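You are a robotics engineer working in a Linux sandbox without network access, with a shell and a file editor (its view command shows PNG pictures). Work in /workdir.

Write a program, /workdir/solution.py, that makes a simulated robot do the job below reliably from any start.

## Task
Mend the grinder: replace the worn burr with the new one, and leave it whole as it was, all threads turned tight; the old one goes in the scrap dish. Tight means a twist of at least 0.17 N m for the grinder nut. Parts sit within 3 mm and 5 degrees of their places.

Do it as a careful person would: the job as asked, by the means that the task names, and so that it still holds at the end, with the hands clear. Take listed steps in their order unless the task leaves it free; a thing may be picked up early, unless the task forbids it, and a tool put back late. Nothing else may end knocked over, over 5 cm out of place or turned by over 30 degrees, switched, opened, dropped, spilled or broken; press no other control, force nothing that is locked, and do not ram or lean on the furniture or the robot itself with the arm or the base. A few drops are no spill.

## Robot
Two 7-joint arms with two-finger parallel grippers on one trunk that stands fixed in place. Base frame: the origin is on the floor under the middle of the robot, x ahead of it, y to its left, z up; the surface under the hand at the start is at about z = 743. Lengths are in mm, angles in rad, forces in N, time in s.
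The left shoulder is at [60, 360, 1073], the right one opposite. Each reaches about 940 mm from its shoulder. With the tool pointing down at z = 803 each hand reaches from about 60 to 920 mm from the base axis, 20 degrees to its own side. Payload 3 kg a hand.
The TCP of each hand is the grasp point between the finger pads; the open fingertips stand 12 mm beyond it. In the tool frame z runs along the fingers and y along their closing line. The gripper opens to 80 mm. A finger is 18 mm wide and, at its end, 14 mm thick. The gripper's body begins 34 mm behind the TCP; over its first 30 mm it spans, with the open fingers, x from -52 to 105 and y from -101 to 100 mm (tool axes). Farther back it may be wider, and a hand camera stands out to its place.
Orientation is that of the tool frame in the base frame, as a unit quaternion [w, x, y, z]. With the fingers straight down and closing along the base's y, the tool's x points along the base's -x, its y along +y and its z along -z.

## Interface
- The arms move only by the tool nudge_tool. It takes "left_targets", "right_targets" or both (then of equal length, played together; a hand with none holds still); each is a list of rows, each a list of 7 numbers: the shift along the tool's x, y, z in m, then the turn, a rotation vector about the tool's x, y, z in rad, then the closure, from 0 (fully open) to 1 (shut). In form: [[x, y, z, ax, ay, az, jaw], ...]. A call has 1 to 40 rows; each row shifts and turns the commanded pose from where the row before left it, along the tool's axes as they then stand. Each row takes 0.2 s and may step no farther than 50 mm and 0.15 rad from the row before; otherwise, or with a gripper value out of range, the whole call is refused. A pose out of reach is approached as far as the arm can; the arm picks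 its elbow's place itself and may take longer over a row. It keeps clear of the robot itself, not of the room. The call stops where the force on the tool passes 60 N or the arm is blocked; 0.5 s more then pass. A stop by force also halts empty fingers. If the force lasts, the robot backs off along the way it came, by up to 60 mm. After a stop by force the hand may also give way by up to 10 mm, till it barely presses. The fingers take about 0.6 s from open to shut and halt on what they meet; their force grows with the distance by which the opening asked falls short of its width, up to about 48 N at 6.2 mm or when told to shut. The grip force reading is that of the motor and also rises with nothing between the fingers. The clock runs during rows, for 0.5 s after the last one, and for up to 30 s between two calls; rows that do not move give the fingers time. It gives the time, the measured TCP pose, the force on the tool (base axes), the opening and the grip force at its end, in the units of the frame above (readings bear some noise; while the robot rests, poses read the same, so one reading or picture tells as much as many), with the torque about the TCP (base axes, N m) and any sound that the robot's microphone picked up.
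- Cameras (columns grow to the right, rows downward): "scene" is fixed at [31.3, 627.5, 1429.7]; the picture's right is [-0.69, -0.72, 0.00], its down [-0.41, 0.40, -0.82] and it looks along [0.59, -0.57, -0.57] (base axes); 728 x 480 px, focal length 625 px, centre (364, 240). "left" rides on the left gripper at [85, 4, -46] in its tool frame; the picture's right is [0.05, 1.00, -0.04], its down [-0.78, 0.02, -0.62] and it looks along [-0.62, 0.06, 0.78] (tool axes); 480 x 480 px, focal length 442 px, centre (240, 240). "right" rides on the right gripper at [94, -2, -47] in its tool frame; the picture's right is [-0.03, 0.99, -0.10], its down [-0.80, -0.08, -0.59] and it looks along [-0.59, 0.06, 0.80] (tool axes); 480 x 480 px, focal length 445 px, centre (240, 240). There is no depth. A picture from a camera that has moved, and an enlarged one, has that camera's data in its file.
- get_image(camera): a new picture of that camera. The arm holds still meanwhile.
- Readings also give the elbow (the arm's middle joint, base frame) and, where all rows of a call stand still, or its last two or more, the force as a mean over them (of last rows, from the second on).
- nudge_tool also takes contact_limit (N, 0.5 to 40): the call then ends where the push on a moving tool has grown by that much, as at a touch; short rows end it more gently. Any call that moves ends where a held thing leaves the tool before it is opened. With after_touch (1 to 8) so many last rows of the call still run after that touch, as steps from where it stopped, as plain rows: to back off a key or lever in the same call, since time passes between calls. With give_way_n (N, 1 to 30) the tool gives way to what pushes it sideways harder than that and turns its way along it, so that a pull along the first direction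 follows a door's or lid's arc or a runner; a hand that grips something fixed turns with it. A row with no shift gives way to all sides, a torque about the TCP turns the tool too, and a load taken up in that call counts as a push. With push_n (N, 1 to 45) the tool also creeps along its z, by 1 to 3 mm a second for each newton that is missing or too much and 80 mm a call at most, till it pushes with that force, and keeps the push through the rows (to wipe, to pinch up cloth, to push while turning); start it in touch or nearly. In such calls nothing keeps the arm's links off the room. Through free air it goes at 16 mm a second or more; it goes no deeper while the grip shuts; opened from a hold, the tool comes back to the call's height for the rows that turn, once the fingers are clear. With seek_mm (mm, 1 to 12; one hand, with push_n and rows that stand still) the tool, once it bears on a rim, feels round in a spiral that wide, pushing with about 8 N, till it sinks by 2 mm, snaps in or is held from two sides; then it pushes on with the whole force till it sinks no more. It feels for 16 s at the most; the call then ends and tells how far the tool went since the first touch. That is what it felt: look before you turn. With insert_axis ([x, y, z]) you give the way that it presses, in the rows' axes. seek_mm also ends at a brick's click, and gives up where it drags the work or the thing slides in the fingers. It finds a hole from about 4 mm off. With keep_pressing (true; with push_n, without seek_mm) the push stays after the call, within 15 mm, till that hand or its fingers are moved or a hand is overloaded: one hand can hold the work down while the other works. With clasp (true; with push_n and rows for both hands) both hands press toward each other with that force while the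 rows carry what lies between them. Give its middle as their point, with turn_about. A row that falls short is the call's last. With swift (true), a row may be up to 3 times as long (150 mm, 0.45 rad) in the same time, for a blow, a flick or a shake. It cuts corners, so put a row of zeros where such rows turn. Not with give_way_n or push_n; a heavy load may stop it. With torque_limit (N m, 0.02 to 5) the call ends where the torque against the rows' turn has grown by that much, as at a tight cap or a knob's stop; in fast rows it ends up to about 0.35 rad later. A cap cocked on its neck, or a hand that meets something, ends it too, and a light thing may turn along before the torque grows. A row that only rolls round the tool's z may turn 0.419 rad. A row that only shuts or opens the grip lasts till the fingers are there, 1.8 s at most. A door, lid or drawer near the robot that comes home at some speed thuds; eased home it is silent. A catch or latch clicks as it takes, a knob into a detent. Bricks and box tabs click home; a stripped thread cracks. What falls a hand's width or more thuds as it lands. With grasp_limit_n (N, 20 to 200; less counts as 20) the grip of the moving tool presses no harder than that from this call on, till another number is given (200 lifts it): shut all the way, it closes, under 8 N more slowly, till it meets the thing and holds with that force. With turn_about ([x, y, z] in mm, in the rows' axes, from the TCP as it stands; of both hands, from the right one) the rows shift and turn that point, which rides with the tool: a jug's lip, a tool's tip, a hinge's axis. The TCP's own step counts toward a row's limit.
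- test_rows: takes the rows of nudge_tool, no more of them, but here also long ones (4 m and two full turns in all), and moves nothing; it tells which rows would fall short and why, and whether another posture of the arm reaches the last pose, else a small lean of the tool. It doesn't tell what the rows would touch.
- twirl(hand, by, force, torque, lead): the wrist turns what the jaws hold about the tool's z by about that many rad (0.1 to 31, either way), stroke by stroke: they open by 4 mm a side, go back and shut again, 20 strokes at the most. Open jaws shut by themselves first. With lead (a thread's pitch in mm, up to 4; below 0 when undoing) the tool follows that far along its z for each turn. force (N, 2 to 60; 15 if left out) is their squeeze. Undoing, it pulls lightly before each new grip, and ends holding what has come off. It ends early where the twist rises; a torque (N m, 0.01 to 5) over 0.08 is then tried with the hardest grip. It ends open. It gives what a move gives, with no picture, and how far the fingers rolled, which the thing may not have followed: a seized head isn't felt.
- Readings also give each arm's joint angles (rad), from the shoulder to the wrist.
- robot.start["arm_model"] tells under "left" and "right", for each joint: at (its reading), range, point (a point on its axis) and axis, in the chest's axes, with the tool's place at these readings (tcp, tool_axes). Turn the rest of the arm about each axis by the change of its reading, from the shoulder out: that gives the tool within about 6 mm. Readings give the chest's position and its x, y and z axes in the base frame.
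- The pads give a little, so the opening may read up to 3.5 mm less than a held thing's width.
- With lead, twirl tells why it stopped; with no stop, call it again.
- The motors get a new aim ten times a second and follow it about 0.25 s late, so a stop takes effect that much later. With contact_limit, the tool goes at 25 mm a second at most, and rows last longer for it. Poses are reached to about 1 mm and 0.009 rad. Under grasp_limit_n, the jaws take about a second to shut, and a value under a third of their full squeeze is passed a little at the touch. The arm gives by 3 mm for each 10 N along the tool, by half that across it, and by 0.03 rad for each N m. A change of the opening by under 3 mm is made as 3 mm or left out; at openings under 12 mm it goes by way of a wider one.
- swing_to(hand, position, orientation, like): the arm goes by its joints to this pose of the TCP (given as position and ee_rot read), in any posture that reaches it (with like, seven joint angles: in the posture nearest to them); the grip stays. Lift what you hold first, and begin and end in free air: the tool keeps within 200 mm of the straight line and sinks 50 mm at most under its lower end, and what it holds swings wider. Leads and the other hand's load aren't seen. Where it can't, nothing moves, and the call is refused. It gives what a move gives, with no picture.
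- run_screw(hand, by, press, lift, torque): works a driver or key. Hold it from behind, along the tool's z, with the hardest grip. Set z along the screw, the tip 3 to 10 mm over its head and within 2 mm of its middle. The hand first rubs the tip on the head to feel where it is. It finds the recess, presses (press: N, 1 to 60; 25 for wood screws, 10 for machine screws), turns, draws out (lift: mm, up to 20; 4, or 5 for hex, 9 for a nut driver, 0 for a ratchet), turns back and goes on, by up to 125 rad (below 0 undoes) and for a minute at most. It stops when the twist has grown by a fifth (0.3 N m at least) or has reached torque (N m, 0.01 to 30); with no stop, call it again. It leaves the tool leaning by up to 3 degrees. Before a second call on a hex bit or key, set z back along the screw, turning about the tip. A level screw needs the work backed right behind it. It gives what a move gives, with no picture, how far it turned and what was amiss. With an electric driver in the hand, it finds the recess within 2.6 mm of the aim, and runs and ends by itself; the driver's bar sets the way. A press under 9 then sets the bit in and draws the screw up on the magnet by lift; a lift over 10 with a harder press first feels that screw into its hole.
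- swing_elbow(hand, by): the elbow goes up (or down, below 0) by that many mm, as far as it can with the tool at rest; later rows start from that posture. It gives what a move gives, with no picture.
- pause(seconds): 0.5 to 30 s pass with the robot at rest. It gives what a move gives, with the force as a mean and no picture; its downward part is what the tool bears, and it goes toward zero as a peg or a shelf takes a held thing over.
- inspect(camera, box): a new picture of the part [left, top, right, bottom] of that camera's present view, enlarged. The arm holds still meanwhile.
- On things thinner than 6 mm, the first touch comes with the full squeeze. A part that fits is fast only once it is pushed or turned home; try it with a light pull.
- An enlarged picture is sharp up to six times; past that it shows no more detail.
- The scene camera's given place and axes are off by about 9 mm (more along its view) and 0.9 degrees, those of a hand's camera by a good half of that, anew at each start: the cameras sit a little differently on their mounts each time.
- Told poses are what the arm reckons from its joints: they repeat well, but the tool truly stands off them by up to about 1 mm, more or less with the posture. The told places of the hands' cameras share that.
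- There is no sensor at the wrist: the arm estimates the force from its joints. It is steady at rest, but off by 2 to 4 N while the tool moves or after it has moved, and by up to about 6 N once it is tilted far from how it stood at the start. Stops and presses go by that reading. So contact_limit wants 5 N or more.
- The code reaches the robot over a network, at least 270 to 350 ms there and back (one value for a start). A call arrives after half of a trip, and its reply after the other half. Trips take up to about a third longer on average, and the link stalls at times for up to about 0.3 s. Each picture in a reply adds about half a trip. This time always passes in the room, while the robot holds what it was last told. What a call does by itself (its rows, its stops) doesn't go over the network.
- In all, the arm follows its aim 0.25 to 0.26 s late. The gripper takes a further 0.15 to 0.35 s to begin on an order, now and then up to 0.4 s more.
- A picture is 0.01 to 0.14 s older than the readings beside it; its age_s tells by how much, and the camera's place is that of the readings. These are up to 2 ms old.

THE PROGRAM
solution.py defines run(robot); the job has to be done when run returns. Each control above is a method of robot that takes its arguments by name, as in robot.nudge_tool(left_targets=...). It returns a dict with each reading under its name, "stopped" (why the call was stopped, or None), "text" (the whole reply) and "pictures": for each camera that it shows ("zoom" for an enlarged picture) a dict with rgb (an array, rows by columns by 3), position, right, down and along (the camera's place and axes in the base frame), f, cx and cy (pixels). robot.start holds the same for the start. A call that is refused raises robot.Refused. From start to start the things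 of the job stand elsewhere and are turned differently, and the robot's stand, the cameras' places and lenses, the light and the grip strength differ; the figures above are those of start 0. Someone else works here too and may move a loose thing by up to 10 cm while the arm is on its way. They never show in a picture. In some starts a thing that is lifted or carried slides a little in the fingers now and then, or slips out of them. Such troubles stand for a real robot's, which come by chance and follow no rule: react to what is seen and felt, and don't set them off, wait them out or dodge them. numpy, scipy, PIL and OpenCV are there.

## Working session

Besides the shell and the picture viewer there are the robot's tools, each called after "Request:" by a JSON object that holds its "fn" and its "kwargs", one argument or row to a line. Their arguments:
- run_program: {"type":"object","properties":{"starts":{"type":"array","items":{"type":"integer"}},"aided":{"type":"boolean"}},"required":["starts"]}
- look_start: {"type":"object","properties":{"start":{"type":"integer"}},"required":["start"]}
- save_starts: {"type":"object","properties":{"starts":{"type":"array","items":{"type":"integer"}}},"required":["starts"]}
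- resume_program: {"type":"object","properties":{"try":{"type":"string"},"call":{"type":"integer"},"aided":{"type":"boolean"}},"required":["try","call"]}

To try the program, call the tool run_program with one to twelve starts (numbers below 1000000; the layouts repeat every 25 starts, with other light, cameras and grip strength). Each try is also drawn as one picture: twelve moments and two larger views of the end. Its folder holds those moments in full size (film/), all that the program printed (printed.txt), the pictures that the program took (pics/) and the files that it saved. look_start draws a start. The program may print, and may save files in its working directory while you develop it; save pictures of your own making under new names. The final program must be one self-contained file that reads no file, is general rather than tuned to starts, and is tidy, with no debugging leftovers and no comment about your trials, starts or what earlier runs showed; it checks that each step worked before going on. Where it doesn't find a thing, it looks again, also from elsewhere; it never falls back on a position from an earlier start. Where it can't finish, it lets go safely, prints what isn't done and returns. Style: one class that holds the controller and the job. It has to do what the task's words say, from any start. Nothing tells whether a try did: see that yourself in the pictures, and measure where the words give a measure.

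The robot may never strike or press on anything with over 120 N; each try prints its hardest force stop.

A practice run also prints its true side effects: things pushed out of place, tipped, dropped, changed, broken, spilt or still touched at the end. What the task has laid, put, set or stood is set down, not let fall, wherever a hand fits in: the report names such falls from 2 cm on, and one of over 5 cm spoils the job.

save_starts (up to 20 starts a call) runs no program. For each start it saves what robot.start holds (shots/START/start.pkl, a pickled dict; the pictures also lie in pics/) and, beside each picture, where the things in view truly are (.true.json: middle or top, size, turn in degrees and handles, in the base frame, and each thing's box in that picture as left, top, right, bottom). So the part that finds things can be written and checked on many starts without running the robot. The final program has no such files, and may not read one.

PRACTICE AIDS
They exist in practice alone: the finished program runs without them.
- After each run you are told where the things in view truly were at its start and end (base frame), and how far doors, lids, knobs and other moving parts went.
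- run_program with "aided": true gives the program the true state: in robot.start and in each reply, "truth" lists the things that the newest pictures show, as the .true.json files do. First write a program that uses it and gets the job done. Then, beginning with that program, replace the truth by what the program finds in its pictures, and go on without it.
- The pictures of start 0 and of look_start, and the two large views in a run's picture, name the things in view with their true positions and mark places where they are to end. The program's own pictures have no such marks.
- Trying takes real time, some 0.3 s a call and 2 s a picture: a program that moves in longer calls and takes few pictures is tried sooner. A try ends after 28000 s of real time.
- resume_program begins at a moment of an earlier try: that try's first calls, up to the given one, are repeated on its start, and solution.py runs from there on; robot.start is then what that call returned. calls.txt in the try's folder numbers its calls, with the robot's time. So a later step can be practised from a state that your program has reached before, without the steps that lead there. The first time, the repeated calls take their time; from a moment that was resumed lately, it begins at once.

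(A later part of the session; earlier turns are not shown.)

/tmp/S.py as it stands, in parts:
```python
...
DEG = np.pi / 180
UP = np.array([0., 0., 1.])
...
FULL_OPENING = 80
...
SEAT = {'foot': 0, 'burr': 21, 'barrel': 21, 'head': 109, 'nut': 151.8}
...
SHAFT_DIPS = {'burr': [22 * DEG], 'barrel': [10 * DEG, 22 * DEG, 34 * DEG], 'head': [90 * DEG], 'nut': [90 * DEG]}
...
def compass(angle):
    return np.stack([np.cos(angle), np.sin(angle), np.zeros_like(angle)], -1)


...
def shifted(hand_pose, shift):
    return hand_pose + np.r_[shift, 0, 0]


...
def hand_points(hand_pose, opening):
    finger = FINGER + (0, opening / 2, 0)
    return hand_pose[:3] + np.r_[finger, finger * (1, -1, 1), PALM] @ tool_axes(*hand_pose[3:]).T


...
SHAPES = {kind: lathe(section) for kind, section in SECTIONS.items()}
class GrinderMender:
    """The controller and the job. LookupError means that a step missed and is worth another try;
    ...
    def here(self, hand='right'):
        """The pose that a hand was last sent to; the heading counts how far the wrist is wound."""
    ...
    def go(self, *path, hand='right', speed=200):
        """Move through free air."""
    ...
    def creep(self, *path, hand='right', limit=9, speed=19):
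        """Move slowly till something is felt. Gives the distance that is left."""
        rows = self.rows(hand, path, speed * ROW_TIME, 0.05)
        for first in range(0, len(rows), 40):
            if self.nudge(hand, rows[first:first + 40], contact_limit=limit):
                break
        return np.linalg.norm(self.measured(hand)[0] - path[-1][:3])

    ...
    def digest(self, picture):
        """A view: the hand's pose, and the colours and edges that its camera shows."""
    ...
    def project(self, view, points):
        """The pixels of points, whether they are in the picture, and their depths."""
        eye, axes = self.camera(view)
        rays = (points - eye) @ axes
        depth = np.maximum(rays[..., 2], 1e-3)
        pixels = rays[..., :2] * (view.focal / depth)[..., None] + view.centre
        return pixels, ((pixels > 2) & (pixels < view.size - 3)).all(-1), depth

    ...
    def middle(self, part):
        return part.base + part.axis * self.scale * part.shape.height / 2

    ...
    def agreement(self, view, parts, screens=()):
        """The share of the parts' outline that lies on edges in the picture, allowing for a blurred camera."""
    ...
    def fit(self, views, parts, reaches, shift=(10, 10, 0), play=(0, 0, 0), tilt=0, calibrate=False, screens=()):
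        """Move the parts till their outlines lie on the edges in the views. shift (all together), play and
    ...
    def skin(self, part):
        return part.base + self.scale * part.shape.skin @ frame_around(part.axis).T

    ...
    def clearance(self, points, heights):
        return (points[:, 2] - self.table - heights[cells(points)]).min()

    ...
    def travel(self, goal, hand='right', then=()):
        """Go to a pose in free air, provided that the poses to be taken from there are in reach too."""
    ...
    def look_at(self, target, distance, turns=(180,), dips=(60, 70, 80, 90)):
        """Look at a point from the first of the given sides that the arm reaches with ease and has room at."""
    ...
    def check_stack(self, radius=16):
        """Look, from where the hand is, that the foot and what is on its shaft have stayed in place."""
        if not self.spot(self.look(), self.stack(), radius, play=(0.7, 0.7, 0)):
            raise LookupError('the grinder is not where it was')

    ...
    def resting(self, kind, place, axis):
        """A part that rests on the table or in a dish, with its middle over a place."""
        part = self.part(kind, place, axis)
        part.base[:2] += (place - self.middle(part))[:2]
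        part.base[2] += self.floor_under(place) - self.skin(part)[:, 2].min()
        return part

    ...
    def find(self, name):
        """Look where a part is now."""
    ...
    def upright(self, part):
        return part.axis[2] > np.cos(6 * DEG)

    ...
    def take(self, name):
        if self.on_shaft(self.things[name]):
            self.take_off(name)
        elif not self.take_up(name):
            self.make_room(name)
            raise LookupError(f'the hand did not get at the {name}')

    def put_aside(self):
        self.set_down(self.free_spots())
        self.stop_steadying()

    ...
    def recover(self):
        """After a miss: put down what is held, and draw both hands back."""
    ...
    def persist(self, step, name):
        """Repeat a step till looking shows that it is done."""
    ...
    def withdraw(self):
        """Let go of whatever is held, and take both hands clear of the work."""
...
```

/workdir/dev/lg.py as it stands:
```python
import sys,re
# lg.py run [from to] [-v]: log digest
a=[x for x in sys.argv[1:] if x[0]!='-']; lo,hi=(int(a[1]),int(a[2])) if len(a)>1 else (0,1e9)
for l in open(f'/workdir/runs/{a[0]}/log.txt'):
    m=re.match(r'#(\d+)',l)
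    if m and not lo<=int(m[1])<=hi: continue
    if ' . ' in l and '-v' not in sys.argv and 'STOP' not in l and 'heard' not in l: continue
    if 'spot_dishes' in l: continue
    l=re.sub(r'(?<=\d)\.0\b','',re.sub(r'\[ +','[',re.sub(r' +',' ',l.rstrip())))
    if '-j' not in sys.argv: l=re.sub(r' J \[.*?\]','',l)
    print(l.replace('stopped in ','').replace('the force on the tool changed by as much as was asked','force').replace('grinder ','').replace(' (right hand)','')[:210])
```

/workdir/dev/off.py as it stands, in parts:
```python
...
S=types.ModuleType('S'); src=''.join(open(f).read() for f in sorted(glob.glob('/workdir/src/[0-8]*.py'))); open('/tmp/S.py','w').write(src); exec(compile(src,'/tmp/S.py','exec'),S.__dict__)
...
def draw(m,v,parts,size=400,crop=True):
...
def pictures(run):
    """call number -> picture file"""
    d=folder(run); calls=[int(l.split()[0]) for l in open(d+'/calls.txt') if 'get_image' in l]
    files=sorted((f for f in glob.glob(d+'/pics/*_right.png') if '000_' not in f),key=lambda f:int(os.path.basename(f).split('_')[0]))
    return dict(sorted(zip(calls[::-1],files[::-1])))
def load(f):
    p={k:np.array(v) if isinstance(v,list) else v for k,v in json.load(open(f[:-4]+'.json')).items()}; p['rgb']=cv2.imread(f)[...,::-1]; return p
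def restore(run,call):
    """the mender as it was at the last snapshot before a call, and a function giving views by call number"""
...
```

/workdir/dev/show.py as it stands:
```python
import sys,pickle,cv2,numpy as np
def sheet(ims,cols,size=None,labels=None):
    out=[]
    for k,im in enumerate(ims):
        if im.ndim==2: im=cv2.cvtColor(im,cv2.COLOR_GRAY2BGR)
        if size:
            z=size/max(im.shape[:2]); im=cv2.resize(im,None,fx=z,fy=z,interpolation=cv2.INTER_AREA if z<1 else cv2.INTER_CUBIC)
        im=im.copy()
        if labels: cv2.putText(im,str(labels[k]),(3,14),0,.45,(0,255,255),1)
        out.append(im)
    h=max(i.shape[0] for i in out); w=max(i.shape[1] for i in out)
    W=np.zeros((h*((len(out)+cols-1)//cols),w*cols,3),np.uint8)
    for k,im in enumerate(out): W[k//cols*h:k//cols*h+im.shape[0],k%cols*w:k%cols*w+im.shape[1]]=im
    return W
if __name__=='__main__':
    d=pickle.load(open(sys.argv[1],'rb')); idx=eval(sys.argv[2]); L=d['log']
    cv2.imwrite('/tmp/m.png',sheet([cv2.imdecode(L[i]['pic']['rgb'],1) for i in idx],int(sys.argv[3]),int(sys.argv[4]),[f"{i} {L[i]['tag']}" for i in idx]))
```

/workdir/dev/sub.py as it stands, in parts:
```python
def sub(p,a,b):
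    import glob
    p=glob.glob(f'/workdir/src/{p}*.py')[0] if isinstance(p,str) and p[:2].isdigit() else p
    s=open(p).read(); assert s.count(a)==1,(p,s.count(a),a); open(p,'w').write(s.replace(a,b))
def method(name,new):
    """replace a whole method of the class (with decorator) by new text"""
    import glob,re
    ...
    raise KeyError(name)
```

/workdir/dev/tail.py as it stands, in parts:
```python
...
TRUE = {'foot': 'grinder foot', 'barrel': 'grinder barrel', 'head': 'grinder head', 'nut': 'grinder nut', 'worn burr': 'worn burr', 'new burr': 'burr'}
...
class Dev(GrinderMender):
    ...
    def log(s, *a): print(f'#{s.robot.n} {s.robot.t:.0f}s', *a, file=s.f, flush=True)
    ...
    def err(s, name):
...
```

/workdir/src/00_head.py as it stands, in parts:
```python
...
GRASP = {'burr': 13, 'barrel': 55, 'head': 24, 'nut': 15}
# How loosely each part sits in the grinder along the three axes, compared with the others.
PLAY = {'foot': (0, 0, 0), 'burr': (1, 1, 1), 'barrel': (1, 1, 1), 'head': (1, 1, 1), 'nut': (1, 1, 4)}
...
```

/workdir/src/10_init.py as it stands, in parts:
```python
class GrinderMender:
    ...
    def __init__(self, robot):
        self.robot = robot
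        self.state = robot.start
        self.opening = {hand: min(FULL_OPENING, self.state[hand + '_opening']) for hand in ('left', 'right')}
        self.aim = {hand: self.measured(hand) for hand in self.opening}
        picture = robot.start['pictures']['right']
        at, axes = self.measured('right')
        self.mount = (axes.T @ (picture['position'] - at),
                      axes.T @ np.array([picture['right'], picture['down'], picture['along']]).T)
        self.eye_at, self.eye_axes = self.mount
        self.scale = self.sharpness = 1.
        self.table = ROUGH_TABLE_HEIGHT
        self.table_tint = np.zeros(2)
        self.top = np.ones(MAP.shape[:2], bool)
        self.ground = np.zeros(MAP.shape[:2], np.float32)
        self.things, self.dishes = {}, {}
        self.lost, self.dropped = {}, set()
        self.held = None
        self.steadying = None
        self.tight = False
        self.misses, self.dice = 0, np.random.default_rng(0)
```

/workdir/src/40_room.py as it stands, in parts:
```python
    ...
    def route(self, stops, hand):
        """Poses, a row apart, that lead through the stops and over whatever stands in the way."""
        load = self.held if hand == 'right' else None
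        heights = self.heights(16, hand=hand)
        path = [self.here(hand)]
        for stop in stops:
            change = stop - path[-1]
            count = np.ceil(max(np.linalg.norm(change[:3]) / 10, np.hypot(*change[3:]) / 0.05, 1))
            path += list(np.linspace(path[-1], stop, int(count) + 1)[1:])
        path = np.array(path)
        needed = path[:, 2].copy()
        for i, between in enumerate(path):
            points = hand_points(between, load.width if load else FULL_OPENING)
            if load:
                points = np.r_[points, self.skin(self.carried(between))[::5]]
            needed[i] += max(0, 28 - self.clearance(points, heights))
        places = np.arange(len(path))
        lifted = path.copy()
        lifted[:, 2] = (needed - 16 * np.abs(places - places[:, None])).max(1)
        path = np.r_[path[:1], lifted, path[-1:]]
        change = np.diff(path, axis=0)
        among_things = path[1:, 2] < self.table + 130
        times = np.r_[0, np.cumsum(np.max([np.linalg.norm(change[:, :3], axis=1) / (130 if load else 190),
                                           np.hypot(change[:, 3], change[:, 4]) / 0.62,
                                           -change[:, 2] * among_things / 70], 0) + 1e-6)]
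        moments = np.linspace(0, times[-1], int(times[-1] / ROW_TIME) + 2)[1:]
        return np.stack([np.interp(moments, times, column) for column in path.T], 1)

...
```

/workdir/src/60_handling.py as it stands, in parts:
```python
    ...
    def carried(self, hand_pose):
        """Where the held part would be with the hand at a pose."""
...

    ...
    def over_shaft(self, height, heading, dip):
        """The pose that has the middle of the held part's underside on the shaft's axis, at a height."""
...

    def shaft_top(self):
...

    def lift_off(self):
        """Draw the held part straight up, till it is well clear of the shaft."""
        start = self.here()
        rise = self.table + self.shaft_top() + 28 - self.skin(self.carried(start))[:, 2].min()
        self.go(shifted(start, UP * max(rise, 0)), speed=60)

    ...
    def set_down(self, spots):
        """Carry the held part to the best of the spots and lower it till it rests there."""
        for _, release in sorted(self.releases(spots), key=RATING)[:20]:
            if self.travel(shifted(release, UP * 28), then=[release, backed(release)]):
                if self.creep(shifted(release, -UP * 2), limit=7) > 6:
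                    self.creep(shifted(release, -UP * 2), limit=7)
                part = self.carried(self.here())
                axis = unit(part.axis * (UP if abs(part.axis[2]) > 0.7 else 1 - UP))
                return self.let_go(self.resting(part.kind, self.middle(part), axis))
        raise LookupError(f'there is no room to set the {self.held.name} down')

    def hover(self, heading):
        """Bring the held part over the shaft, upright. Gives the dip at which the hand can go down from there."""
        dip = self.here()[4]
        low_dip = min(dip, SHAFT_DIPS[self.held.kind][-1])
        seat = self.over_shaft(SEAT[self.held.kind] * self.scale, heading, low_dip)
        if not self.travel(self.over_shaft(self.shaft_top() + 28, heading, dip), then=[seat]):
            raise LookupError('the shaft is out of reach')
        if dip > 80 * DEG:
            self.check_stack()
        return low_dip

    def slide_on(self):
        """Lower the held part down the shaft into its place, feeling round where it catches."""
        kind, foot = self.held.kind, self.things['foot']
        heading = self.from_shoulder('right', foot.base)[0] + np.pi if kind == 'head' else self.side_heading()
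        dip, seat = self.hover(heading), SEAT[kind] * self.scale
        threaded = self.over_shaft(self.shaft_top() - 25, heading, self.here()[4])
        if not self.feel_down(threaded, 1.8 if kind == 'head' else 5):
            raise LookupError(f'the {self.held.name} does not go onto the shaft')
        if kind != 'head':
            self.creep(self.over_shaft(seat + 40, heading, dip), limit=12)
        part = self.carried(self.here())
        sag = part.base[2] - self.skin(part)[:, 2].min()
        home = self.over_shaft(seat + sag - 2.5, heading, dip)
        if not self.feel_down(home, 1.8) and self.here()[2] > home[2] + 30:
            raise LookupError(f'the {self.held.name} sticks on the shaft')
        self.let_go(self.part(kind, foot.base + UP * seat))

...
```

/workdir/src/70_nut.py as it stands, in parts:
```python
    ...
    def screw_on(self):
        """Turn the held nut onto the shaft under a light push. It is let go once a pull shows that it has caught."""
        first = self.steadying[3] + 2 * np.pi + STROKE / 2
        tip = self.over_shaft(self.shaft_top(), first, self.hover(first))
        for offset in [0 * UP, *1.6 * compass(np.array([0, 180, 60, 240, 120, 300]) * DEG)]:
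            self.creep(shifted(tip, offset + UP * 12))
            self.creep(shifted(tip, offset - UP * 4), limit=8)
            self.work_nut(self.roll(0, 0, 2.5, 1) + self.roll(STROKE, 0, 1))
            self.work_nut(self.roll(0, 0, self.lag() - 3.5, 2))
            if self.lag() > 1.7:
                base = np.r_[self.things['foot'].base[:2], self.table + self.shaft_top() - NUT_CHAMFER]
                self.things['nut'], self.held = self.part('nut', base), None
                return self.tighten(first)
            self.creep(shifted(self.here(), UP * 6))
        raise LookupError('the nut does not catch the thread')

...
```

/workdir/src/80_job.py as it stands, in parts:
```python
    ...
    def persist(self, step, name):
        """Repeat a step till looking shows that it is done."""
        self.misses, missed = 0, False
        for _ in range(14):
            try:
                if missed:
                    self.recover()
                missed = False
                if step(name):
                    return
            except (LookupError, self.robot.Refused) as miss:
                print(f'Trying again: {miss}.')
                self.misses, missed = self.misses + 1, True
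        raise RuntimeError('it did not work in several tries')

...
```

```bash
cd /workdir && cat > /tmp/t4.py <<'EOF'
import sys,re; sys.path.insert(0,'/workdir/dev')
from off import *
ims=[]
for run,call,c in (('data/r030/37',237,[621,-144]),('data/r030/38',282,[454,-285]),('data/r030/38',259,[492,-434])):
    m,V=restore(run,call); ks=[k for k in pictures(run) if k<=call][-2:]
    for ax in (1,-1):
        vs=[V(k) for k in ks]
        p=m.resting('head',np.r_[c,m.table],ax*S.UP); m.fit(vs,[p],[12,9,6,4,3,2,2],shift=(10,10,5),tilt=0.2)
        print(run,call,ax,[round(m.agreement(v,[p]),2) for v in vs],m.middle(p)-[0,0,m.table],p.axis)
        ims+=[draw(m,v,[p],380) for v in vs]
cv2.imwrite('/tmp/m.png',sheet(ims,4))
EOF
python /tmp/t4.py
```

```text
data/r030/37 237 1 [np.float64(0.84), np.float64(0.84)] [ 620.64 -143.83   21.72] [ 0.   -0.02  1.  ]
data/r030/37 237 -1 [np.float64(0.71), np.float64(0.66)] [ 620.86 -143.78   21.51] [ 0.01  0.04 -1.  ]
data/r030/38 282 1 [np.float64(0.77), np.float64(0.91)] [ 453.62 -285.02   21.13] [-0.02  0.02  1.  ]
data/r030/38 282 -1 [np.float64(0.7), np.float64(0.52)] [ 453.7  -285.02   20.89] [-0.    0.02 -1.  ]
data/r030/38 259 1 [np.float64(0.58), np.float64(0.98)] [ 492.25 -433.38   20.78] [-0.   -0.02  1.  ]
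data/r030/38 259 -1 [np.float64(0.68), np.float64(0.54)] [ 492.07 -433.32   21.71] [-0.01  0.04 -1.  ]
```

View /tmp/m.png

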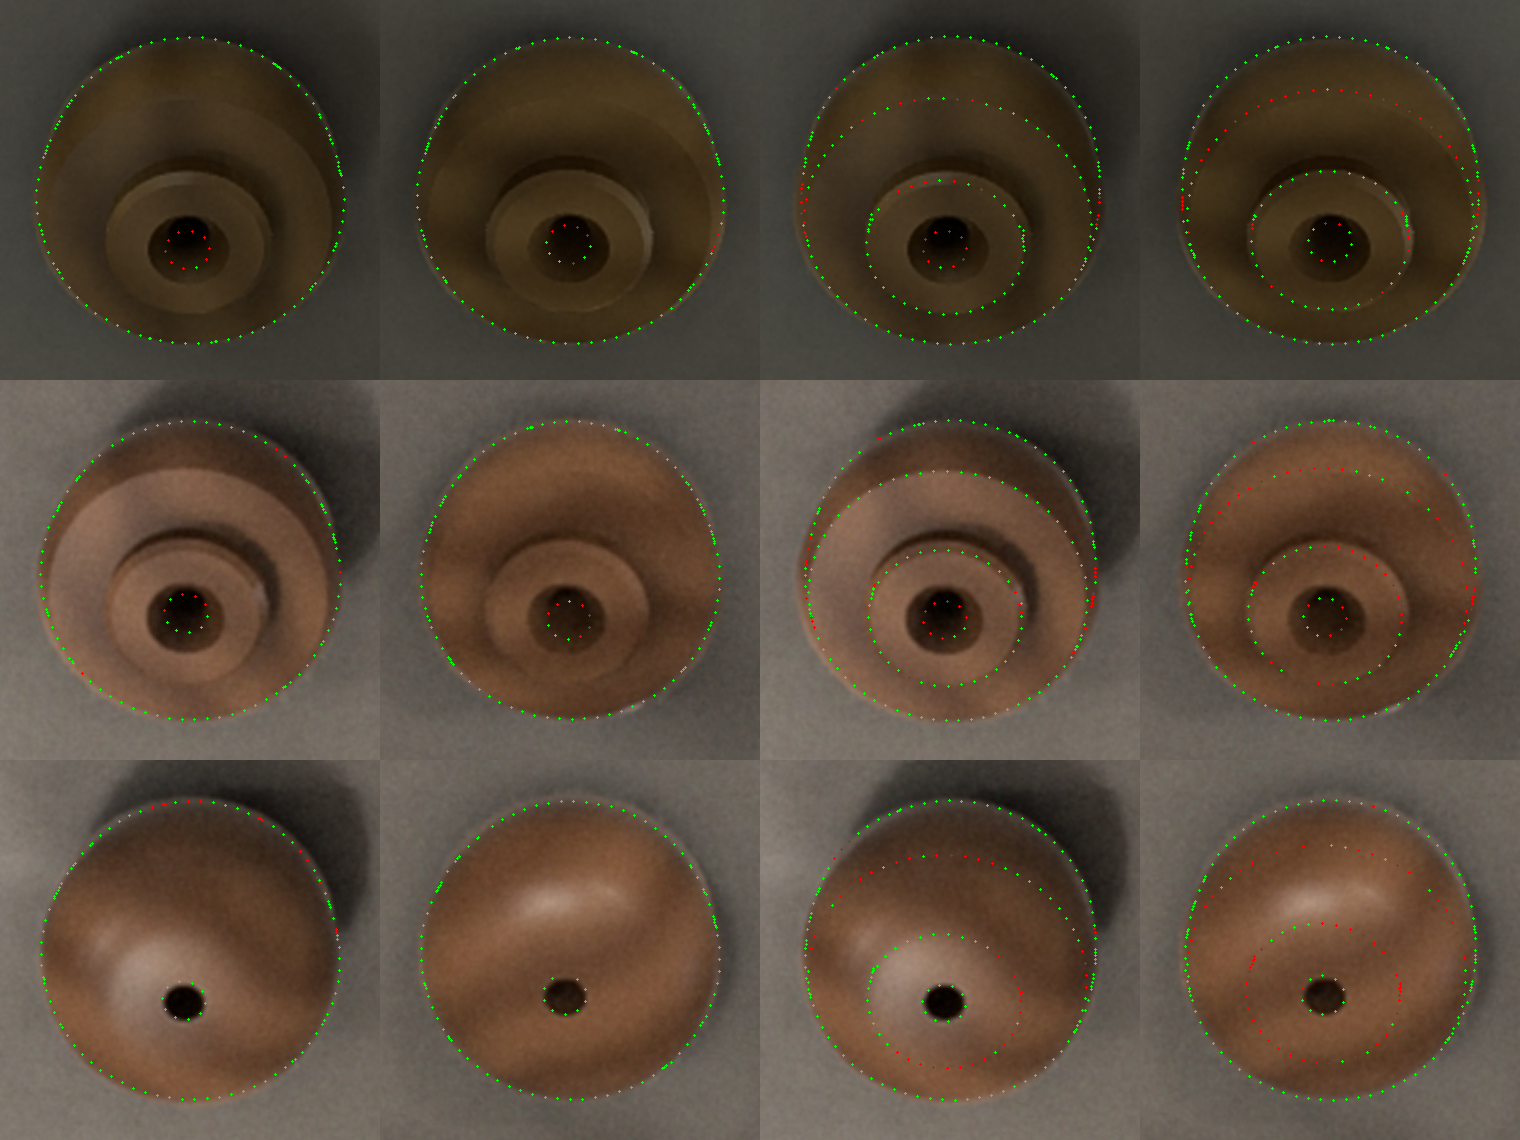

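```bash
cd /workdir && python dev/lg.py 030_start38 175 193 -v | cut -c1-175; python dev/lg.py 030_start38 220 231 -v | cut -c1-175; echo; python dev/lg.py 030_start46 | grep -B8 -A3 "no room" | head -14 | cut -c1-150; python dev/lg.py 030_start37 262 272 | cut -c1-175
```

```text
#175 393s . let_go>go r 6 [365.1 -230.8 73.4] [104 22] e [-0 -0.6 0.4] F [2.5 -0.3 -3.5] Tz 0.24 op 51.2
#175 393s slide_on ->
#175 393s put_on new burr -> False
#175 393s == put_on new burr
#176 393s spot True 0.84 foot [347 -162 827.5] tilt 0 err [-0 -0 -0.5] truetilt 0 | new burr [347.4 -162 779.1] tilt 0 err [0.4 -0 1.1] truetilt 0
#176 393s find new burr -> new burr [347.4 -162 779.1] tilt 0 err [0.4 -0 1.1] truetilt 0
#176 393s put_on new burr -> True
#176 393s == put_on barrel
#177 393s spot True 0.82 foot [346.9 -162 827.5] tilt 0 err [-0.1 0 -0.5] truetilt 0 | new burr [347.4 -162 779.2] tilt 0 err [0.4 0 1.2] truetilt 0
#177 393s find_stack ->
#179 398s . travel>go r 11 [424.3 -577.2 246] [104 85] e [-0.6 -0.3 1.3] F [-0.5 -2.4 -1.9] Tz 0 op 51.2
#180 398s spot True 0.86 barrel [430.2 -610.8 794.9] tilt 0 err [0.2 -0.8 -0.1] truetilt 0
#180 398s find barrel -> barrel [430.2 -610.8 794.9] tilt 0 err [0.2 -0.8 -0.1] truetilt 0
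#182 403s . travel>go r 18 [364.2 -643.3 68.6] [26 10] e [0.4 -0.2 0.9] F [-0.2 0.9 -1.6] Tz -0.21 op 71.2
#183 403s spot True 0.97 barrel [429.9 -610.6 794.9] tilt 0 err [-0.1 -0.6 -0.1] truetilt 0
#184 405s . close_on>go r 2 [384.3 -632.3 64.2] [26 10] e [0.5 0.7 0.5] F [0.3 0.3 -1.1] Tz 0.06 op 71.2
#185 405s spot True 0.91 barrel [429.9 -610.4 794.9] tilt 0 err [-0.1 -0.4 -0.1] truetilt 0
#186 410s . close_on>creep r 14 [429.7 -610.9 54.8] [26 10] e [-0.2 -0.5 0.1] F [0.3 0.1 -1.7] Tz -0.05 op 71.2
#187 412s . close_on>grip r 1 [430 -610.6 54.7] [26 10] e [0.1 -0.2 -0] F [0.5 0.3 -1.3] Tz -0.11 op 52.3
#187 412s pick barrel -> True
#189 417s TRUE foot [343, -157, 830] tilt 4 yaw -85
#189 417s TRUE burr [346, -160, 780] tilt 4 yaw -26
#189 417s TRUE barrel [357, -169, 953] tilt 12 yaw -90
#189 417s . travel>go r 21 [347.5 -162.4 243.6] [105 10] e [0.6 -0.3 1] F [0.5 -1.3 -3.1] Tz 0.02 op 59.8
#190 421s TRUE foot [340, -153, 831] tilt 6 yaw -85
#190 421s TRUE burr [342, -156, 781] tilt 6 yaw -26
#190 421s TRUE barrel [357, -170, 899] tilt 12 yaw -90
#190 421s . feel_down>creep r 15 [347.6 -162.9 190] [105 10] e [0.7 -0.8 0.5] F [2.1 -2.9 -4.4] Tz 0.16 op 59.8
#191 425s TRUE foot [335, -147, 832] tilt 9 yaw -85
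#191 425s TRUE burr [339, -152, 782] tilt 9 yaw -25
#191 425s TRUE barrel [356, -169, 847] tilt 12 yaw -90
#191 425s . slide_on>creep r 20 [346.9 -162.2 137.5] [104 10] e [0 0 0] F [3.3 -1.2 -3.3] Tz 0.3 op 59.8 STOP row 17: force; the
#192 426s . feel_down>creep r 17 [347.6 -163.1 137.3] [104 10] e [0 0 0] F [3.2 -1.8 -3.6] Tz 0.29 op 59.8 STOP row 2: force; the
#193 428s TRUE barrel [355, -168, 850] tilt 12 yaw -90
#193 428s . feel_down>go r 2 [346.6 -161.2 140.8] [105 10] e [-0.3 0.9 0.5] F [2.5 -2.7 -3.6] Tz 0.19 op 59.8
#220 474s spot True 0.97 barrel [429.8 -616.7 794.9] tilt 0 err [-0.2 0.3 -0.1] truetilt 0
#221 476s . close_on>go r 2 [384.2 -638.6 63.8] [25 10] e [0.7 -0.1 0.1] F [2 -0.4 -1.7] Tz 0.09 op 71.2
#222 476s spot True 0.9 barrel [430 -616.9 794.9] tilt 0 err [-0 0.1 -0.1] truetilt 0
#223 480s . close_on>creep r 14 [429.8 -616.8 54.8] [25 10] e [-0.2 0.1 0.1] F [-0.4 -1.9 -2.7] Tz 0.03 op 71.2
#224 482s . close_on>grip r 1 [430.1 -616.8 54.9] [25 10] e [0.1 0.1 0.2] F [-0.4 -1.2 -2.7] Tz -0.01 op 52
#224 482s pick barrel -> True
#226 488s TRUE barrel [337, -147, 983] tilt 2 yaw -82
#226 488s . travel>go r 22 [336.2 -145.9 242.6] [108 10] e [-0.1 0.2 -0.2] F [1.2 -1.7 -3.1] Tz 0.19 op 51.5
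#227 491s TRUE barrel [337, -147, 930] tilt 2 yaw -82
#227 491s . feel_down>creep r 14 [336.6 -145.6 189.3] [108 10] e [0.5 0.5 -0.5] F [0.5 -2.2 -1.6] Tz 0.05 op 51.5
#228 496s TRUE barrel [337, -146, 857] tilt 1 yaw -82
#228 496s . slide_on>creep r 20 [337 -145.3 115.8] [108 10] e [0.8 0.9 0] F [3.5 1.2 -3] Tz 0.58 op 51.5
#229 500s TRUE barrel [337, -146, 817] tilt 1 yaw -82
#229 500s . feel_down>creep r 12 [336.9 -145.4 75.9] [108 10] e [0 0 0] F [1.1 -1.1 -3] Tz 0.23 op 51.5 STOP row 12: force; the
#230 501s TRUE barrel [338, -148, 816] tilt 0 yaw -83
#230 501s . let_go>grip r 1 [336.9 -145.5 75.9] [108 10] e [0 -0.1 0] F [0.7 -0.6 -3.7] Tz 0.25 op 71.5
#231 503s . let_go>go r 6 [359.1 -216.7 88.5] [108 10] e [-0.2 -0.9 -0.2] F [2.5 -0.6 -1.9] Tz 0.3 op 71.5
#231 503s slide_on ->
#231 503s put_on barrel -> False
#231 503s == put_on barrel

#146 310s not in reach right [731 -35.8 815.7] [252.1 32]
#147 310s not in reach right [731 -35.8 815.7] [252.1 32]
#148 310s not in reach right [747.4 -50.1 819] [232.1 38]
#149 310s not in reach right [747.4 -50.1 819] [232.1 38]
#150 310s not in reach right [750.4 -46.1 812.1] [232.1 32]
#151 310s not in reach right [750.4 -46.1 812.1] [232.1 32]
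#152 310s not in reach right [752.7 -43.2 805.9] [232.1 27]
#153 310s not in reach right [752.7 -43.2 805.9] [232.1 27]
#153 310s !! set_down LookupError('there is no room to set the worn burr down')
#153 310s !! scrap worn burr LookupError('there is no room to set the worn burr down')
#156 323s TRUE worn burr [852, -279, 787] tilt 16 yaw -131
#157 326s TRUE worn burr [851, -278, 760] tilt 16 yaw -131
#157 326s . set_down>creep r 8 [851.2 -278.9 20.5] [56 38] e [0 0 0] F [1.4 1.8 0.5] Tz -0.06 op 39.8 STOP row 8: force; the
#262 555s TRUE head [514, 26, 877] tilt 179 yaw 126
#263 557s TRUE head [515, 27, 874] tilt 179 yaw 126
#263 557s . feel_down>creep r 3 [515 26.4 139.4] [221 90] e [0 0 0] F [0.1 -1.6 1.2] Tz -0.07 op 57.8 STOP row 3: force; the
#265 560s slide_on ->
#265 560s put_on head -> False
#265 560s == put_on head
#266 560s spot True 0.71 foot [514.8 26 817.8] tilt 0 err [-0.2 -0 -0.2] truetilt 0 | head [514.4 26.1 867.4] tilt 0 err [-0.6 0.1 -6.6] truetilt 179
#266 560s find head -> head [514.4 26.1 867.4] tilt 0 err [-0.6 0.1 -6.6] truetilt 179
#266 560s put_on head -> True
#266 560s == put_on nut
#267 560s spot True 0.71 foot [514.8 26 817.8] tilt 0 err [-0.2 -0 -0.2] truetilt 0 | head [514.5 26.2 867.4] tilt 0 err [-0.5 0.2 -6.6] truetilt 179
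#267 560s find_stack ->
#270 565s spot True 0.73 nut [520.1 -220.6 744.8] tilt 0 err [0.1 0.4 -1.2] truetilt 0
#270 565s find nut -> nut [520.1 -220.6 744.8] tilt 0 err [0.1 0.4 -1.2] truetilt 0
```

```bash
cd /workdir && cat > dev/felt.py <<'EOF'
import sys,re,glob,numpy as np
# height at which the fingers opened on the shaft, against (seat + grasp height over the floor it was picked from)
out={}
for f in sorted(sum([glob.glob(f'runs/{r}_*/log.txt') for r in sys.argv[1:]],[])):
    L=open(f).read().split('\n'); sc=float(re.search(r'scale (\S+)',[l for l in L if ' END ' in l][0])[1]); z=None; name=None; zs=[]
    for l in L:
        if ' . ' in l and l.split()[4]=='r': zs.append(float(re.findall(r'\[(.*?)\]',l)[0].split()[2]))
        m=re.search(r'pick (.*) -> True',l)
        if m: name,z=m[1],zs[-1]
        if 'slide_on ->' in l and name!='new burr': out.setdefault(name,[]).append(round(zs[-3]-z-sc*{'barrel':21,'head':109}[name],1))
for k in out: print(k,sorted(out[k]))
EOF
python dev/felt.py 026 029 030
```

```text
barrel [-0.7, -0.6, -0.5, -0.5, -0.5, -0.5, -0.4, -0.4, -0.4, -0.4, -0.4, -0.4, -0.4, -0.3, -0.3, -0.3, -0.3, -0.3, -0.2, -0.2, -0.2, -0.2, -0.2, -0.0, 0.0, 0.0, 0.1, 0.1, 0.4, 1.5, 1.6, 19.1, 55.5]
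head [-0.9, -0.7, -0.6, -0.6, -0.6, -0.6, -0.5, -0.5, -0.5, -0.5, -0.5, -0.5, -0.4, -0.4, -0.4, -0.3, -0.3, -0.3, -0.2, -0.2, -0.1, -0.1, -0.1, -0.0, 0.0, 0.0, 0.1, 0.1, 0.2, 0.3, 0.4, 5.4, 5.7]
```

```bash
cd /workdir && python dev/lg.py 030_start37 194 209 -v | cut -c1-150 | head -30; for r in 026 029 030; do python dev/felt.py $r | grep barrel | rev | cut -c1-20 | rev; done
```

```text
#194 436s spot True 0.86 barrel [580.6 -369.8 784.9] tilt 0 err [-0.4 0.2 -1.1] truetilt 0
#195 439s . close_on>go r 2 [554.1 -415.4 64.4] [59 10] e [-0.1 -1.8 0.2] F [-1.3 -0.8 3.1] Tz -0.09 op 71.9
#196 439s spot True 0.89 barrel [580.6 -369.9 784.9] tilt 0 err [-0.4 0.1 -1.1] truetilt 0
#197 443s . close_on>creep r 15 [580.4 -369.2 54.8] [59 10] e [-0.2 0.7 -0.4] F [-0.5 -0.1 3.3] Tz 0 op 71.9
#198 445s . close_on>grip r 1 [580.4 -369.7 55] [59 10] e [-0.2 0.2 -0.2] F [-0.7 -0.1 2.7] Tz -0.04 op 51.8
#198 445s pick barrel -> True
#200 450s TRUE barrel [516, 27, 976] tilt 4 yaw -33
#200 450s . travel>go r 19 [515.8 27.9 245.3] [100 10] e [1.3 0.8 1] F [-0.6 -1.4 1.9] Tz -0.21 op 51.5
#201 454s TRUE barrel [515, 26, 922] tilt 5 yaw -33
#201 454s . feel_down>creep r 15 [514.6 26.4 191.2] [100 10] e [0.1 -0.6 -0.1] F [-0.8 -1.3 2.2] Tz -0.18 op 51.5
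#202 459s TRUE barrel [514, 26, 847] tilt 5 yaw -33
#202 459s . slide_on>creep r 20 [513.4 26.5 115.9] [100 10] e [-1.1 -0.5 -0.2] F [-1.1 -1 3.3] Tz -0.1 op 51.5
#203 462s TRUE barrel [514, 27, 826] tilt 4 yaw -33
#203 462s . feel_down>creep r 12 [513.6 27.3 95.7] [100 10] e [0 0 0] F [-0.1 -1.5 2] Tz -0.08 op 51.5 STOP row 8: force; the
#204 463s TRUE barrel [514, 26, 830] tilt 5 yaw -33
#204 463s . feel_down>go r 2 [514.2 26.5 98.8] [100 10] e [-0.3 -0.6 0.1] F [-1.3 -1.1 1.9] Tz -0.31 op 51.5
#205 464s TRUE barrel [514, 26, 827] tilt 5 yaw -33
#205 464s . feel_down>creep r 7 [514 26.7 95.8] [100 10] e [0 0 0] F [-1.7 -0.2 4.4] Tz -0.33 op 51.5 STOP row 3: force; the
#206 466s TRUE barrel [515, 27, 829] tilt 5 yaw -33
#206 466s . feel_down>go r 2 [514.7 28.2 98.7] [100 10] e [0.6 -0.6 -0.1] F [-0.9 -0.9 1.4] Tz -0.16 op 51.5
#207 468s TRUE burr [515, 25, 768] tilt 0 yaw -41
#207 468s TRUE barrel [515, 28, 808] tilt 5 yaw -33
#207 468s . feel_down>creep r 7 [514.9 28.5 77.7] [101 10] e [0 0 0] F [-0.5 -1 4.9] Tz -0.05 op 51.5 STOP row 7: force; the
#208 469s TRUE barrel [515, 26, 806] tilt 0 yaw -35
#208 469s . let_go>grip r 1 [514.9 28.4 77.6] [101 10] e [0 -0.1 -0.1] F [-0.2 -1.4 3.8] Tz -0.04 op 72.6
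#209 471s . let_go>go r 6 [527.7 -44.4 90.7] [101 10] e [-0.7 -0.3 -0.1] F [-1.1 0 3.2] Tz -0.18 op 72.6
#209 471s slide_on ->
#209 471s put_on barrel -> False
#209 471s == put_on barrelbash: rev: command not found
bash: rev: command not found
bash: rev: command not found
bash: rev: command not found
bash: rev: command not found
bash: rev: command not found
```

```bash
cd /workdir && cat > /tmp/e.py <<'EOF'
import sys; sys.path.insert(0,'/workdir/dev')
from sub import *
sub('00',"""# How loosely each part""","""# How much room a carried part is given beneath it, in case it slides down in the fingers.
HEADROOM = {'burr': 28, 'barrel': 52, 'head': 30, 'nut': 28}
# How loosely each part""")
sub('40',"""            if load:
                points = np.r_[points, self.skin(self.carried(between))[::5]]
            needed[i] += max(0, 28 - self.clearance(points, heights))
""","""            if load:
                points = np.r_[points, self.skin(self.carried(between))[::5] - UP * HEADROOM[load.kind]]
            needed[i] += max(0, -self.clearance(points, heights))
""")
sub('40',"points = hand_points(between, load.width if load else FULL_OPENING)","points = hand_points(between, load.width if load else FULL_OPENING) - UP * 28")
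sub('60',"self.shaft_top() + 28 - self.skin","self.shaft_top() + HEADROOM[self.held.kind] - self.skin")
sub('60',"self.travel(shifted(release, UP * 28), then","self.travel(shifted(release, UP * HEADROOM[self.held.kind]), then")
method('hover','''
    def hover(self, heading):
        """Bring the held part over the shaft, upright. Gives the dip at which the hand can go down from there."""
        kind, dip = self.held.kind, self.here()[4]
        low_dip = min(dip, SHAFT_DIPS[kind][-1])
        seat = self.over_shaft(SEAT[kind] * self.scale, heading, low_dip)
        if not self.travel(self.over_shaft(self.shaft_top() + HEADROOM[kind], heading, dip), then=[seat]):
            raise LookupError('the shaft is out of reach')
        if abs(self.state['right_opening'] - self.held.width) > 3:
            raise LookupError(f'the {self.held.name} slid in the fingers')
        if dip > 80 * DEG:
            self.check_stack()
        return low_dip

    def misfits(self, trouble):
        """The held part does not go into its place. If that happens twice, it is taken to be upside down."""
        self.refusals += 1
        if self.refusals % 2 == 0 and self.held.kind != 'burr':
            self.held.base = self.held.base + self.held.axis * SHAPES[self.held.kind].height * self.scale
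            self.held.axis = -self.held.axis
        return LookupError(f'the {self.held.name} {trouble}')
''')
sub('60',"raise LookupError(f'the {self.held.name} does not go onto the shaft')","raise self.misfits('does not go onto the shaft')")
sub('60',"""        if not self.feel_down(home, 1.8) and self.here()[2] > home[2] + 30:
            raise LookupError(f'the {self.held.name} sticks on the shaft')
""","""        if not self.feel_down(home, 1.8, 16 if kind == 'burr' else 6):
            raise self.misfits('sticks on the shaft')
""")
method('feel_down','''
    def feel_down(self, goal, spread, slack=6):
        """Lower the hand; where its load catches, lift it a little and try beside. Tells whether it got down."""
        if self.creep(goal, limit=8) < slack:
            return True
        ways = goal[3] + np.array([0, 180, 90, 270]) * DEG
        for offset in [0 * UP, *spread * compass(ways), *1.5 * spread * compass(ways + 45 * DEG), 0 * UP]:
            above, aim = shifted(self.here(), UP * 3), shifted(goal, offset)
            self.go(above, np.r_[aim[:2], above[2], aim[3:]], speed=25)
            if self.creep(aim, limit=8) < slack:
                return True
        return False
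''')
sub('70',"raise LookupError('the nut does not catch the thread')","raise self.misfits('does not catch the thread')")
sub('10',"self.misses, self.dice = 0, np.random.default_rng(0)","self.misses = self.refusals = 0\n        self.dice = np.random.default_rng(0)")
sub('80',"self.misses, missed = 0, False","self.misses, self.refusals, missed = 0, 0, False")
EOF
python /tmp/e.py
sed -i 's/self\.misfits(/self.refusal(/; s/def misfits(/def refusal(/' src/60_handling.py src/70_nut.py
cat > dev/x_flip.py <<'EOF'

def RESUME(m):
    D = []
    def pack(p):
        p = dict(p); p['rgb'] = cv2.imencode('.png', p['rgb'][..., ::-1])[1]; return p
    def photo(name):
        part = m.things[name]; mid = m.middle(part); pics = []; look = m.look
        def both():
            p = m.robot.get_image(camera='right')['pictures']['right']; v = m.digest(p)
            uv = m.project(v, m.skin(part))[0]; c = (uv.max(0) + uv.min(0)) / 2; h = max(40, np.ptp(uv, axis=0).max() / 2 + 12); c = np.clip(c, h, 480 - h)
            z = m.robot.inspect(camera='right', box=[int(x) for x in (*(c - h), *(c + h))])['pictures']['zoom']; pics.append((pack(p), pack(z))); return v
        m.look = both
        for turns in ((120, 90), (240, 190)): m.look_at(mid, 170 + part.shape.height, turns, (85, 95, 70))
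        m.look_at(mid, 200 + part.shape.height, (60, 45, 80), (5, 20))
        del m.look
        D.append(dict(name=name, base=part.base, axis=part.axis, truth=m.robot.T.get(TRUE[name]), pics=pics, call=m.robot.n)); pickle.dump(D, open('flip.pkl', 'wb'))
        m.log('PHOTO', m.err(name))
    def locate(name):
        axis = m.things[name].axis; part = m.find(name); t = m.robot.T[TRUE[name]]['tilt']
        if (part.axis @ axis if abs(t - 90) < 30 else part.axis[2] * (90 - t)) < 0: part.base, part.axis = 2 * m.middle(part) - part.base, -part.axis; m.log('FIXED')
        return part
    for step in [(m.prepare, 'new burr'), (m.lay_aside, 'nut'), (m.lay_aside, 'head'), (m.lay_aside, 'barrel')]: m.persist(*step)
    cost = GrinderMender.rest_cost
    for name in ['new burr', 'nut', 'head', 'barrel']:
        try:
            locate(name); photo(name)
            for sign in (-1, 1):
                m.rest_cost = lambda n, lean: cost(n, lean + np.pi * (sign < 0))
                for _ in range(3):
                    m.take(name); m.put_aside(); part = locate(name)
                    if sign < 0 or name == 'new burr': photo(name)
                    if sign * part.axis[2] > 0.9: break
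                    locate(name)
                m.log('RES', name, sign, m.err(name))
        except (LookupError, RuntimeError) as e:
            m.log('RES', name, 'FAILED', repr(e)); m.recover()
    m.withdraw()
EOF
dev/build.sh dev/x_flip.py
```

```text
1488 solution.py
```

Request:
{"fn": "run_program", "kwargs": {
  "starts": [37,49,50,51,52,53,54,56],
  "aided": true
}}

```text
start 37: the program ran to its end; ended at 1015 s after 532 calls; force stops 0; side effects: none; picture: runs/031_start37/film.png
truly, at the start (base frame, mm): grinder foot middle [513.0, 28.0, 818.0], turned -41.0 degrees; burr middle [336.0, 95.0, 751.0], turned -8.0 degrees; grinder barrel middle [513.0, 28.0, 806.0], turned -41.0 degrees; grinder head middle [513.0, 28.0, 868.0], turned -41.0 degrees; grinder nut middle [513.0, 28.0, 897.0], turned -41.0 degrees; mill scrap top [521.0, 143.0, 742.0], turned -74.0 degrees; scrap dish middle [521.0, 143.0, 744.0], turned -74.0 degrees; spares dish middle [347.0, 82.0, 744.0], turned -67.0 degrees
truly, at the end (base frame, mm): grinder foot middle [515.0, 27.0, 818.0], turned -42.0 degrees; grinder barrel middle [576.0, -365.0, 786.0], turned -45.0 degrees; grinder head middle [641.0, -190.0, 759.0], turned -69.0 degrees; grinder nut middle [460.0, -219.0, 746.0], turned -93.0 degrees; worn burr middle [515.0, 27.0, 768.0], turned -42.0 degrees; mill scrap top [521.0, 143.0, 742.0], turned -74.0 degrees; scrap dish middle [521.0, 143.0, 744.0], turned -74.0 degrees; spares dish middle [347.0, 82.0, 744.0], turned -67.0 degrees; grinder leaflet middle [825.0, 114.0, 874.0], turned -78.0 degrees

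start 49: the program ran to its end; ended at 1051 s after 544 calls; force stops 0; side effects: none; picture: runs/031_start49/film.png
truly, at the start (base frame, mm): grinder foot middle [534.0, -74.0, 809.0], turned -121.0 degrees; burr middle [420.0, 31.0, 743.0], turned -50.0 degrees; grinder barrel middle [534.0, -74.0, 797.0], turned -121.0 degrees; grinder head middle [534.0, -74.0, 857.0], turned -121.0 degrees; grinder nut middle [534.0, -74.0, 886.0], turned -121.0 degrees; mill scrap top [639.0, 84.0, 734.0], turned -56.0 degrees; scrap dish middle [639.0, 84.0, 736.0], turned -56.0 degrees; spares dish middle [435.0, 29.0, 736.0], turned -85.0 degrees
truly, at the end (base frame, mm): grinder foot middle [535.0, -75.0, 809.0], turned -120.0 degrees; burr middle [671.0, -369.0, 739.0], turned -76.0 degrees; grinder barrel middle [549.0, -485.0, 760.0], turned -117.0 degrees; grinder head middle [519.0, -310.0, 751.0], turned -137.0 degrees; grinder nut middle [702.0, -221.0, 738.0], turned 169.0 degrees; worn burr middle [535.0, -75.0, 760.0], turned -120.0 degrees; mill scrap top [639.0, 84.0, 734.0], turned -56.0 degrees; scrap dish middle [639.0, 84.0, 736.0], turned -56.0 degrees; spares dish middle [435.0, 29.0, 736.0], turned -85.0 degrees

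start 50: the program ran to its end; ended at 1062 s after 563 calls; force stops 0; side effects: none; picture: runs/031_start50/film.png
truly, at the start (base frame, mm): grinder foot middle [401.0, 62.0, 821.0], turned -144.0 degrees; burr middle [390.0, 204.0, 756.0], turned -31.0 degrees; grinder barrel middle [401.0, 62.0, 810.0], turned -144.0 degrees; grinder head middle [401.0, 62.0, 870.0], turned -144.0 degrees; grinder nut middle [401.0, 62.0, 899.0], turned -78.0 degrees; mill scrap top [549.0, 132.0, 747.0], turned -172.0 degrees; spares dish middle [388.0, 219.0, 749.0], turned -82.0 degrees; scrap dish middle [549.0, 132.0, 749.0], turned -172.0 degrees
truly, at the end (base frame, mm): grinder foot middle [401.0, 60.0, 821.0], turned -143.0 degrees; burr middle [641.0, -222.0, 752.0], turned 46.0 degrees; grinder barrel middle [641.0, -71.0, 789.0], turned -143.0 degrees; grinder head middle [491.0, -221.0, 763.0], turned -177.0 degrees; worn burr middle [401.0, 60.0, 772.0], turned -143.0 degrees; mill scrap top [549.0, 132.0, 747.0], turned -172.0 degrees; scrap dish middle [549.0, 132.0, 749.0], turned -172.0 degrees; spares dish middle [388.0, 219.0, 749.0], turned -82.0 degrees

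start 51: the program ran to its end; ended at 954 s after 557 calls; force stops 0; side effects: none; picture: runs/031_start51/film.png
truly, at the start (base frame, mm): grinder foot middle [500.0, -80.0, 819.0], turned -54.0 degrees; burr middle [501.0, 41.0, 757.0], turned 162.0 degrees; grinder barrel middle [500.0, -80.0, 808.0], turned -54.0 degrees; grinder head middle [500.0, -80.0, 866.0], turned -54.0 degrees; grinder nut middle [500.0, -80.0, 894.0], turned -55.0 degrees; mill scrap top [688.0, 22.0, 748.0], turned 73.0 degrees; spares dish middle [523.0, 45.0, 750.0], turned -94.0 degrees; scrap dish middle [688.0, 22.0, 750.0], turned 73.0 degrees
truly, at the end (base frame, mm): grinder foot middle [500.0, -81.0, 819.0], turned -54.0 degrees; burr middle [730.0, -310.0, 762.0], turned 164.0 degrees; grinder barrel middle [701.0, -160.0, 789.0], turned -51.0 degrees; grinder head middle [548.0, -314.0, 764.0], turned -58.0 degrees; grinder nut middle [640.0, -430.0, 751.0], turned -173.0 degrees; worn burr middle [500.0, -81.0, 772.0], turned -54.0 degrees; mill scrap top [688.0, 22.0, 748.0], turned 73.0 degrees; spares dish middle [523.0, 45.0, 750.0], turned -94.0 degrees; scrap dish middle [688.0, 22.0, 750.0], turned 73.0 degrees

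start 52: the program ran to its end; ended at 676 s after 337 calls; force stops 0; side effects: mill nut is still touched; picture: runs/031_start52/film.png
truly, at the start (base frame, mm): grinder foot middle [584.0, -169.0, 817.0], turned -107.0 degrees; burr middle [371.0, -23.0, 751.0], turned 140.0 degrees; grinder barrel middle [584.0, -169.0, 805.0], turned -107.0 degrees; grinder head middle [584.0, -169.0, 866.0], turned -107.0 degrees; grinder nut middle [584.0, -169.0, 894.0], turned -107.0 degrees; mill scrap top [593.0, -24.0, 741.0], turned -140.0 degrees; scrap dish middle [593.0, -24.0, 743.0], turned -140.0 degrees; spares dish middle [396.0, -28.0, 743.0], turned -117.0 degrees
truly, at the end (base frame, mm): grinder foot middle [585.0, -171.0, 817.0], turned -107.0 degrees; grinder barrel middle [400.0, -220.0, 785.0], turned -95.0 degrees; grinder nut middle [548.0, -423.0, 749.0], turned 4.0 degrees; mill scrap top [593.0, -24.0, 741.0], turned -140.0 degrees; box leaflet middle [784.0, -618.0, 864.0], turned -101.0 degrees; grinder leaflet middle [842.0, -198.0, 864.0], turned -95.0 degrees; scrap dish middle [593.0, -24.0, 743.0], turned -140.0 degrees; spares dish middle [396.0, -28.0, 743.0], turned -117.0 degrees
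RESUME
    m.log('RES', name, 'FAILED', repr(e)); m.recover()
                                           ~~~~~~~~~^^
  File "solution.py", line 1438, in wrap
    try: r = fn(s, *a, **k)
             ~~^^^^^^^^^^^^
  File "solution.py", line 1330, in recover
    self.set_down(self.free_spots())
    ~~~~~~~~~~~~~^^^^^^^^^^^^^^^^^^^
  File "solution.py", line 1438, in wrap
    try: r = fn(s, *a, **k)
             ~~^^^^^^^^^^^^
  File "solution.py", line 1051, in set_down
    raise LookupError(f'there is no room to set the {self.held.name} down')
LookupError: there is no room to set the nut down

start 53: the program ran to its end; ended at 490 s after 228 calls; force stops 0; side effects: none; picture: runs/031_start53/film.png
truly, at the start (base frame, mm): grinder foot middle [531.0, -129.0, 831.0], turned -122.0 degrees; burr middle [455.0, 15.0, 763.0], turned 172.0 degrees; grinder barrel middle [531.0, -129.0, 819.0], turned -122.0 degrees; grinder head middle [531.0, -129.0, 881.0], turned -122.0 degrees; grinder nut middle [531.0, -129.0, 911.0], turned -122.0 degrees; mill scrap top [695.0, -181.0, 753.0], turned -69.0 degrees; spares dish middle [484.0, 18.0, 755.0], turned -106.0 degrees
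truly, at the end (base frame, mm): grinder foot middle [531.0, -130.0, 831.0], turned -122.0 degrees; burr middle [455.0, 15.0, 763.0], turned 172.0 degrees; grinder barrel middle [675.0, -513.0, 798.0], turned -153.0 degrees; grinder head middle [671.0, -370.0, 771.0], turned -140.0 degrees; grinder nut middle [520.0, -370.0, 757.0], turned 23.0 degrees; worn burr middle [531.0, -130.0, 780.0], turned -123.0 degrees; mill scrap top [695.0, -181.0, 753.0], turned -69.0 degrees; scrap dish middle [695.0, -181.0, 755.0], turned -69.0 degrees; spares dish middle [484.0, 18.0, 755.0], turned -106.0 degrees
Trying again: the barrel has shifted.

start 54: the program ran to its end; ended at 1031 s after 551 calls; force stops 0; side effects: none; picture: runs/031_start54/film.png
truly, at the start (base frame, mm): grinder foot middle [585.0, -84.0, 828.0], turned -28.0 degrees; burr middle [422.0, -7.0, 762.0], turned 58.0 degrees; grinder barrel middle [585.0, -84.0, 817.0], turned -28.0 degrees; grinder head middle [585.0, -84.0, 877.0], turned -28.0 degrees; grinder nut middle [585.0, -84.0, 906.0], turned -173.0 degrees; mill scrap top [686.0, 59.0, 753.0], turned -60.0 degrees; scrap dish middle [686.0, 59.0, 755.0], turned -60.0 degrees; grinder leaflet middle [879.0, 78.0, 875.0], turned -57.0 degrees
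truly, at the end (base frame, mm): grinder foot middle [586.0, -85.0, 828.0], turned -27.0 degrees; grinder barrel middle [760.0, -341.0, 796.0], turned -7.0 degrees; grinder head middle [760.0, -190.0, 770.0], turned -1.0 degrees; worn burr middle [586.0, -86.0, 779.0], turned -27.0 degrees; mill scrap top [686.0, 59.0, 753.0], turned -60.0 degrees; spares dish middle [439.0, 5.0, 755.0], turned -62.0 degrees; scrap dish middle [686.0, 59.0, 755.0], turned -60.0 degrees

start 56: the program ran to its end; ended at 915 s after 498 calls; force stops 0; side effects: none; picture: runs/031_start56/film.png
truly, at the start (base frame, mm): grinder foot middle [764.0, -15.0, 821.0], turned -74.0 degrees; burr middle [457.0, 2.0, 757.0], turned 104.0 degrees; grinder barrel middle [764.0, -15.0, 809.0], turned -74.0 degrees; grinder head middle [764.0, -15.0, 869.0], turned -74.0 degrees; grinder nut middle [764.0, -15.0, 897.0], turned -74.0 degrees; mill scrap top [615.0, -33.0, 748.0], turned -75.0 degrees; scrap dish middle [615.0, -33.0, 750.0], turned -75.0 degrees; spares dish middle [456.0, 27.0, 750.0], turned -130.0 degrees
truly, at the end (base frame, mm): grinder foot middle [766.0, -16.0, 821.0], turned -74.0 degrees; burr middle [492.0, -124.0, 762.0], turned -72.0 degrees; grinder barrel middle [639.0, -429.0, 790.0], turned -72.0 degrees; grinder head middle [550.0, -250.0, 764.0], turned -41.0 degrees; worn burr middle [766.0, -16.0, 773.0], turned -74.0 degrees; mill scrap top [615.0, -33.0, 748.0], turned -75.0 degrees; scrap dish middle [615.0, -33.0, 750.0], turned -75.0 degrees; grinder leaflet middle [946.0, -40.0, 881.0], turned -89.0 degrees
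```

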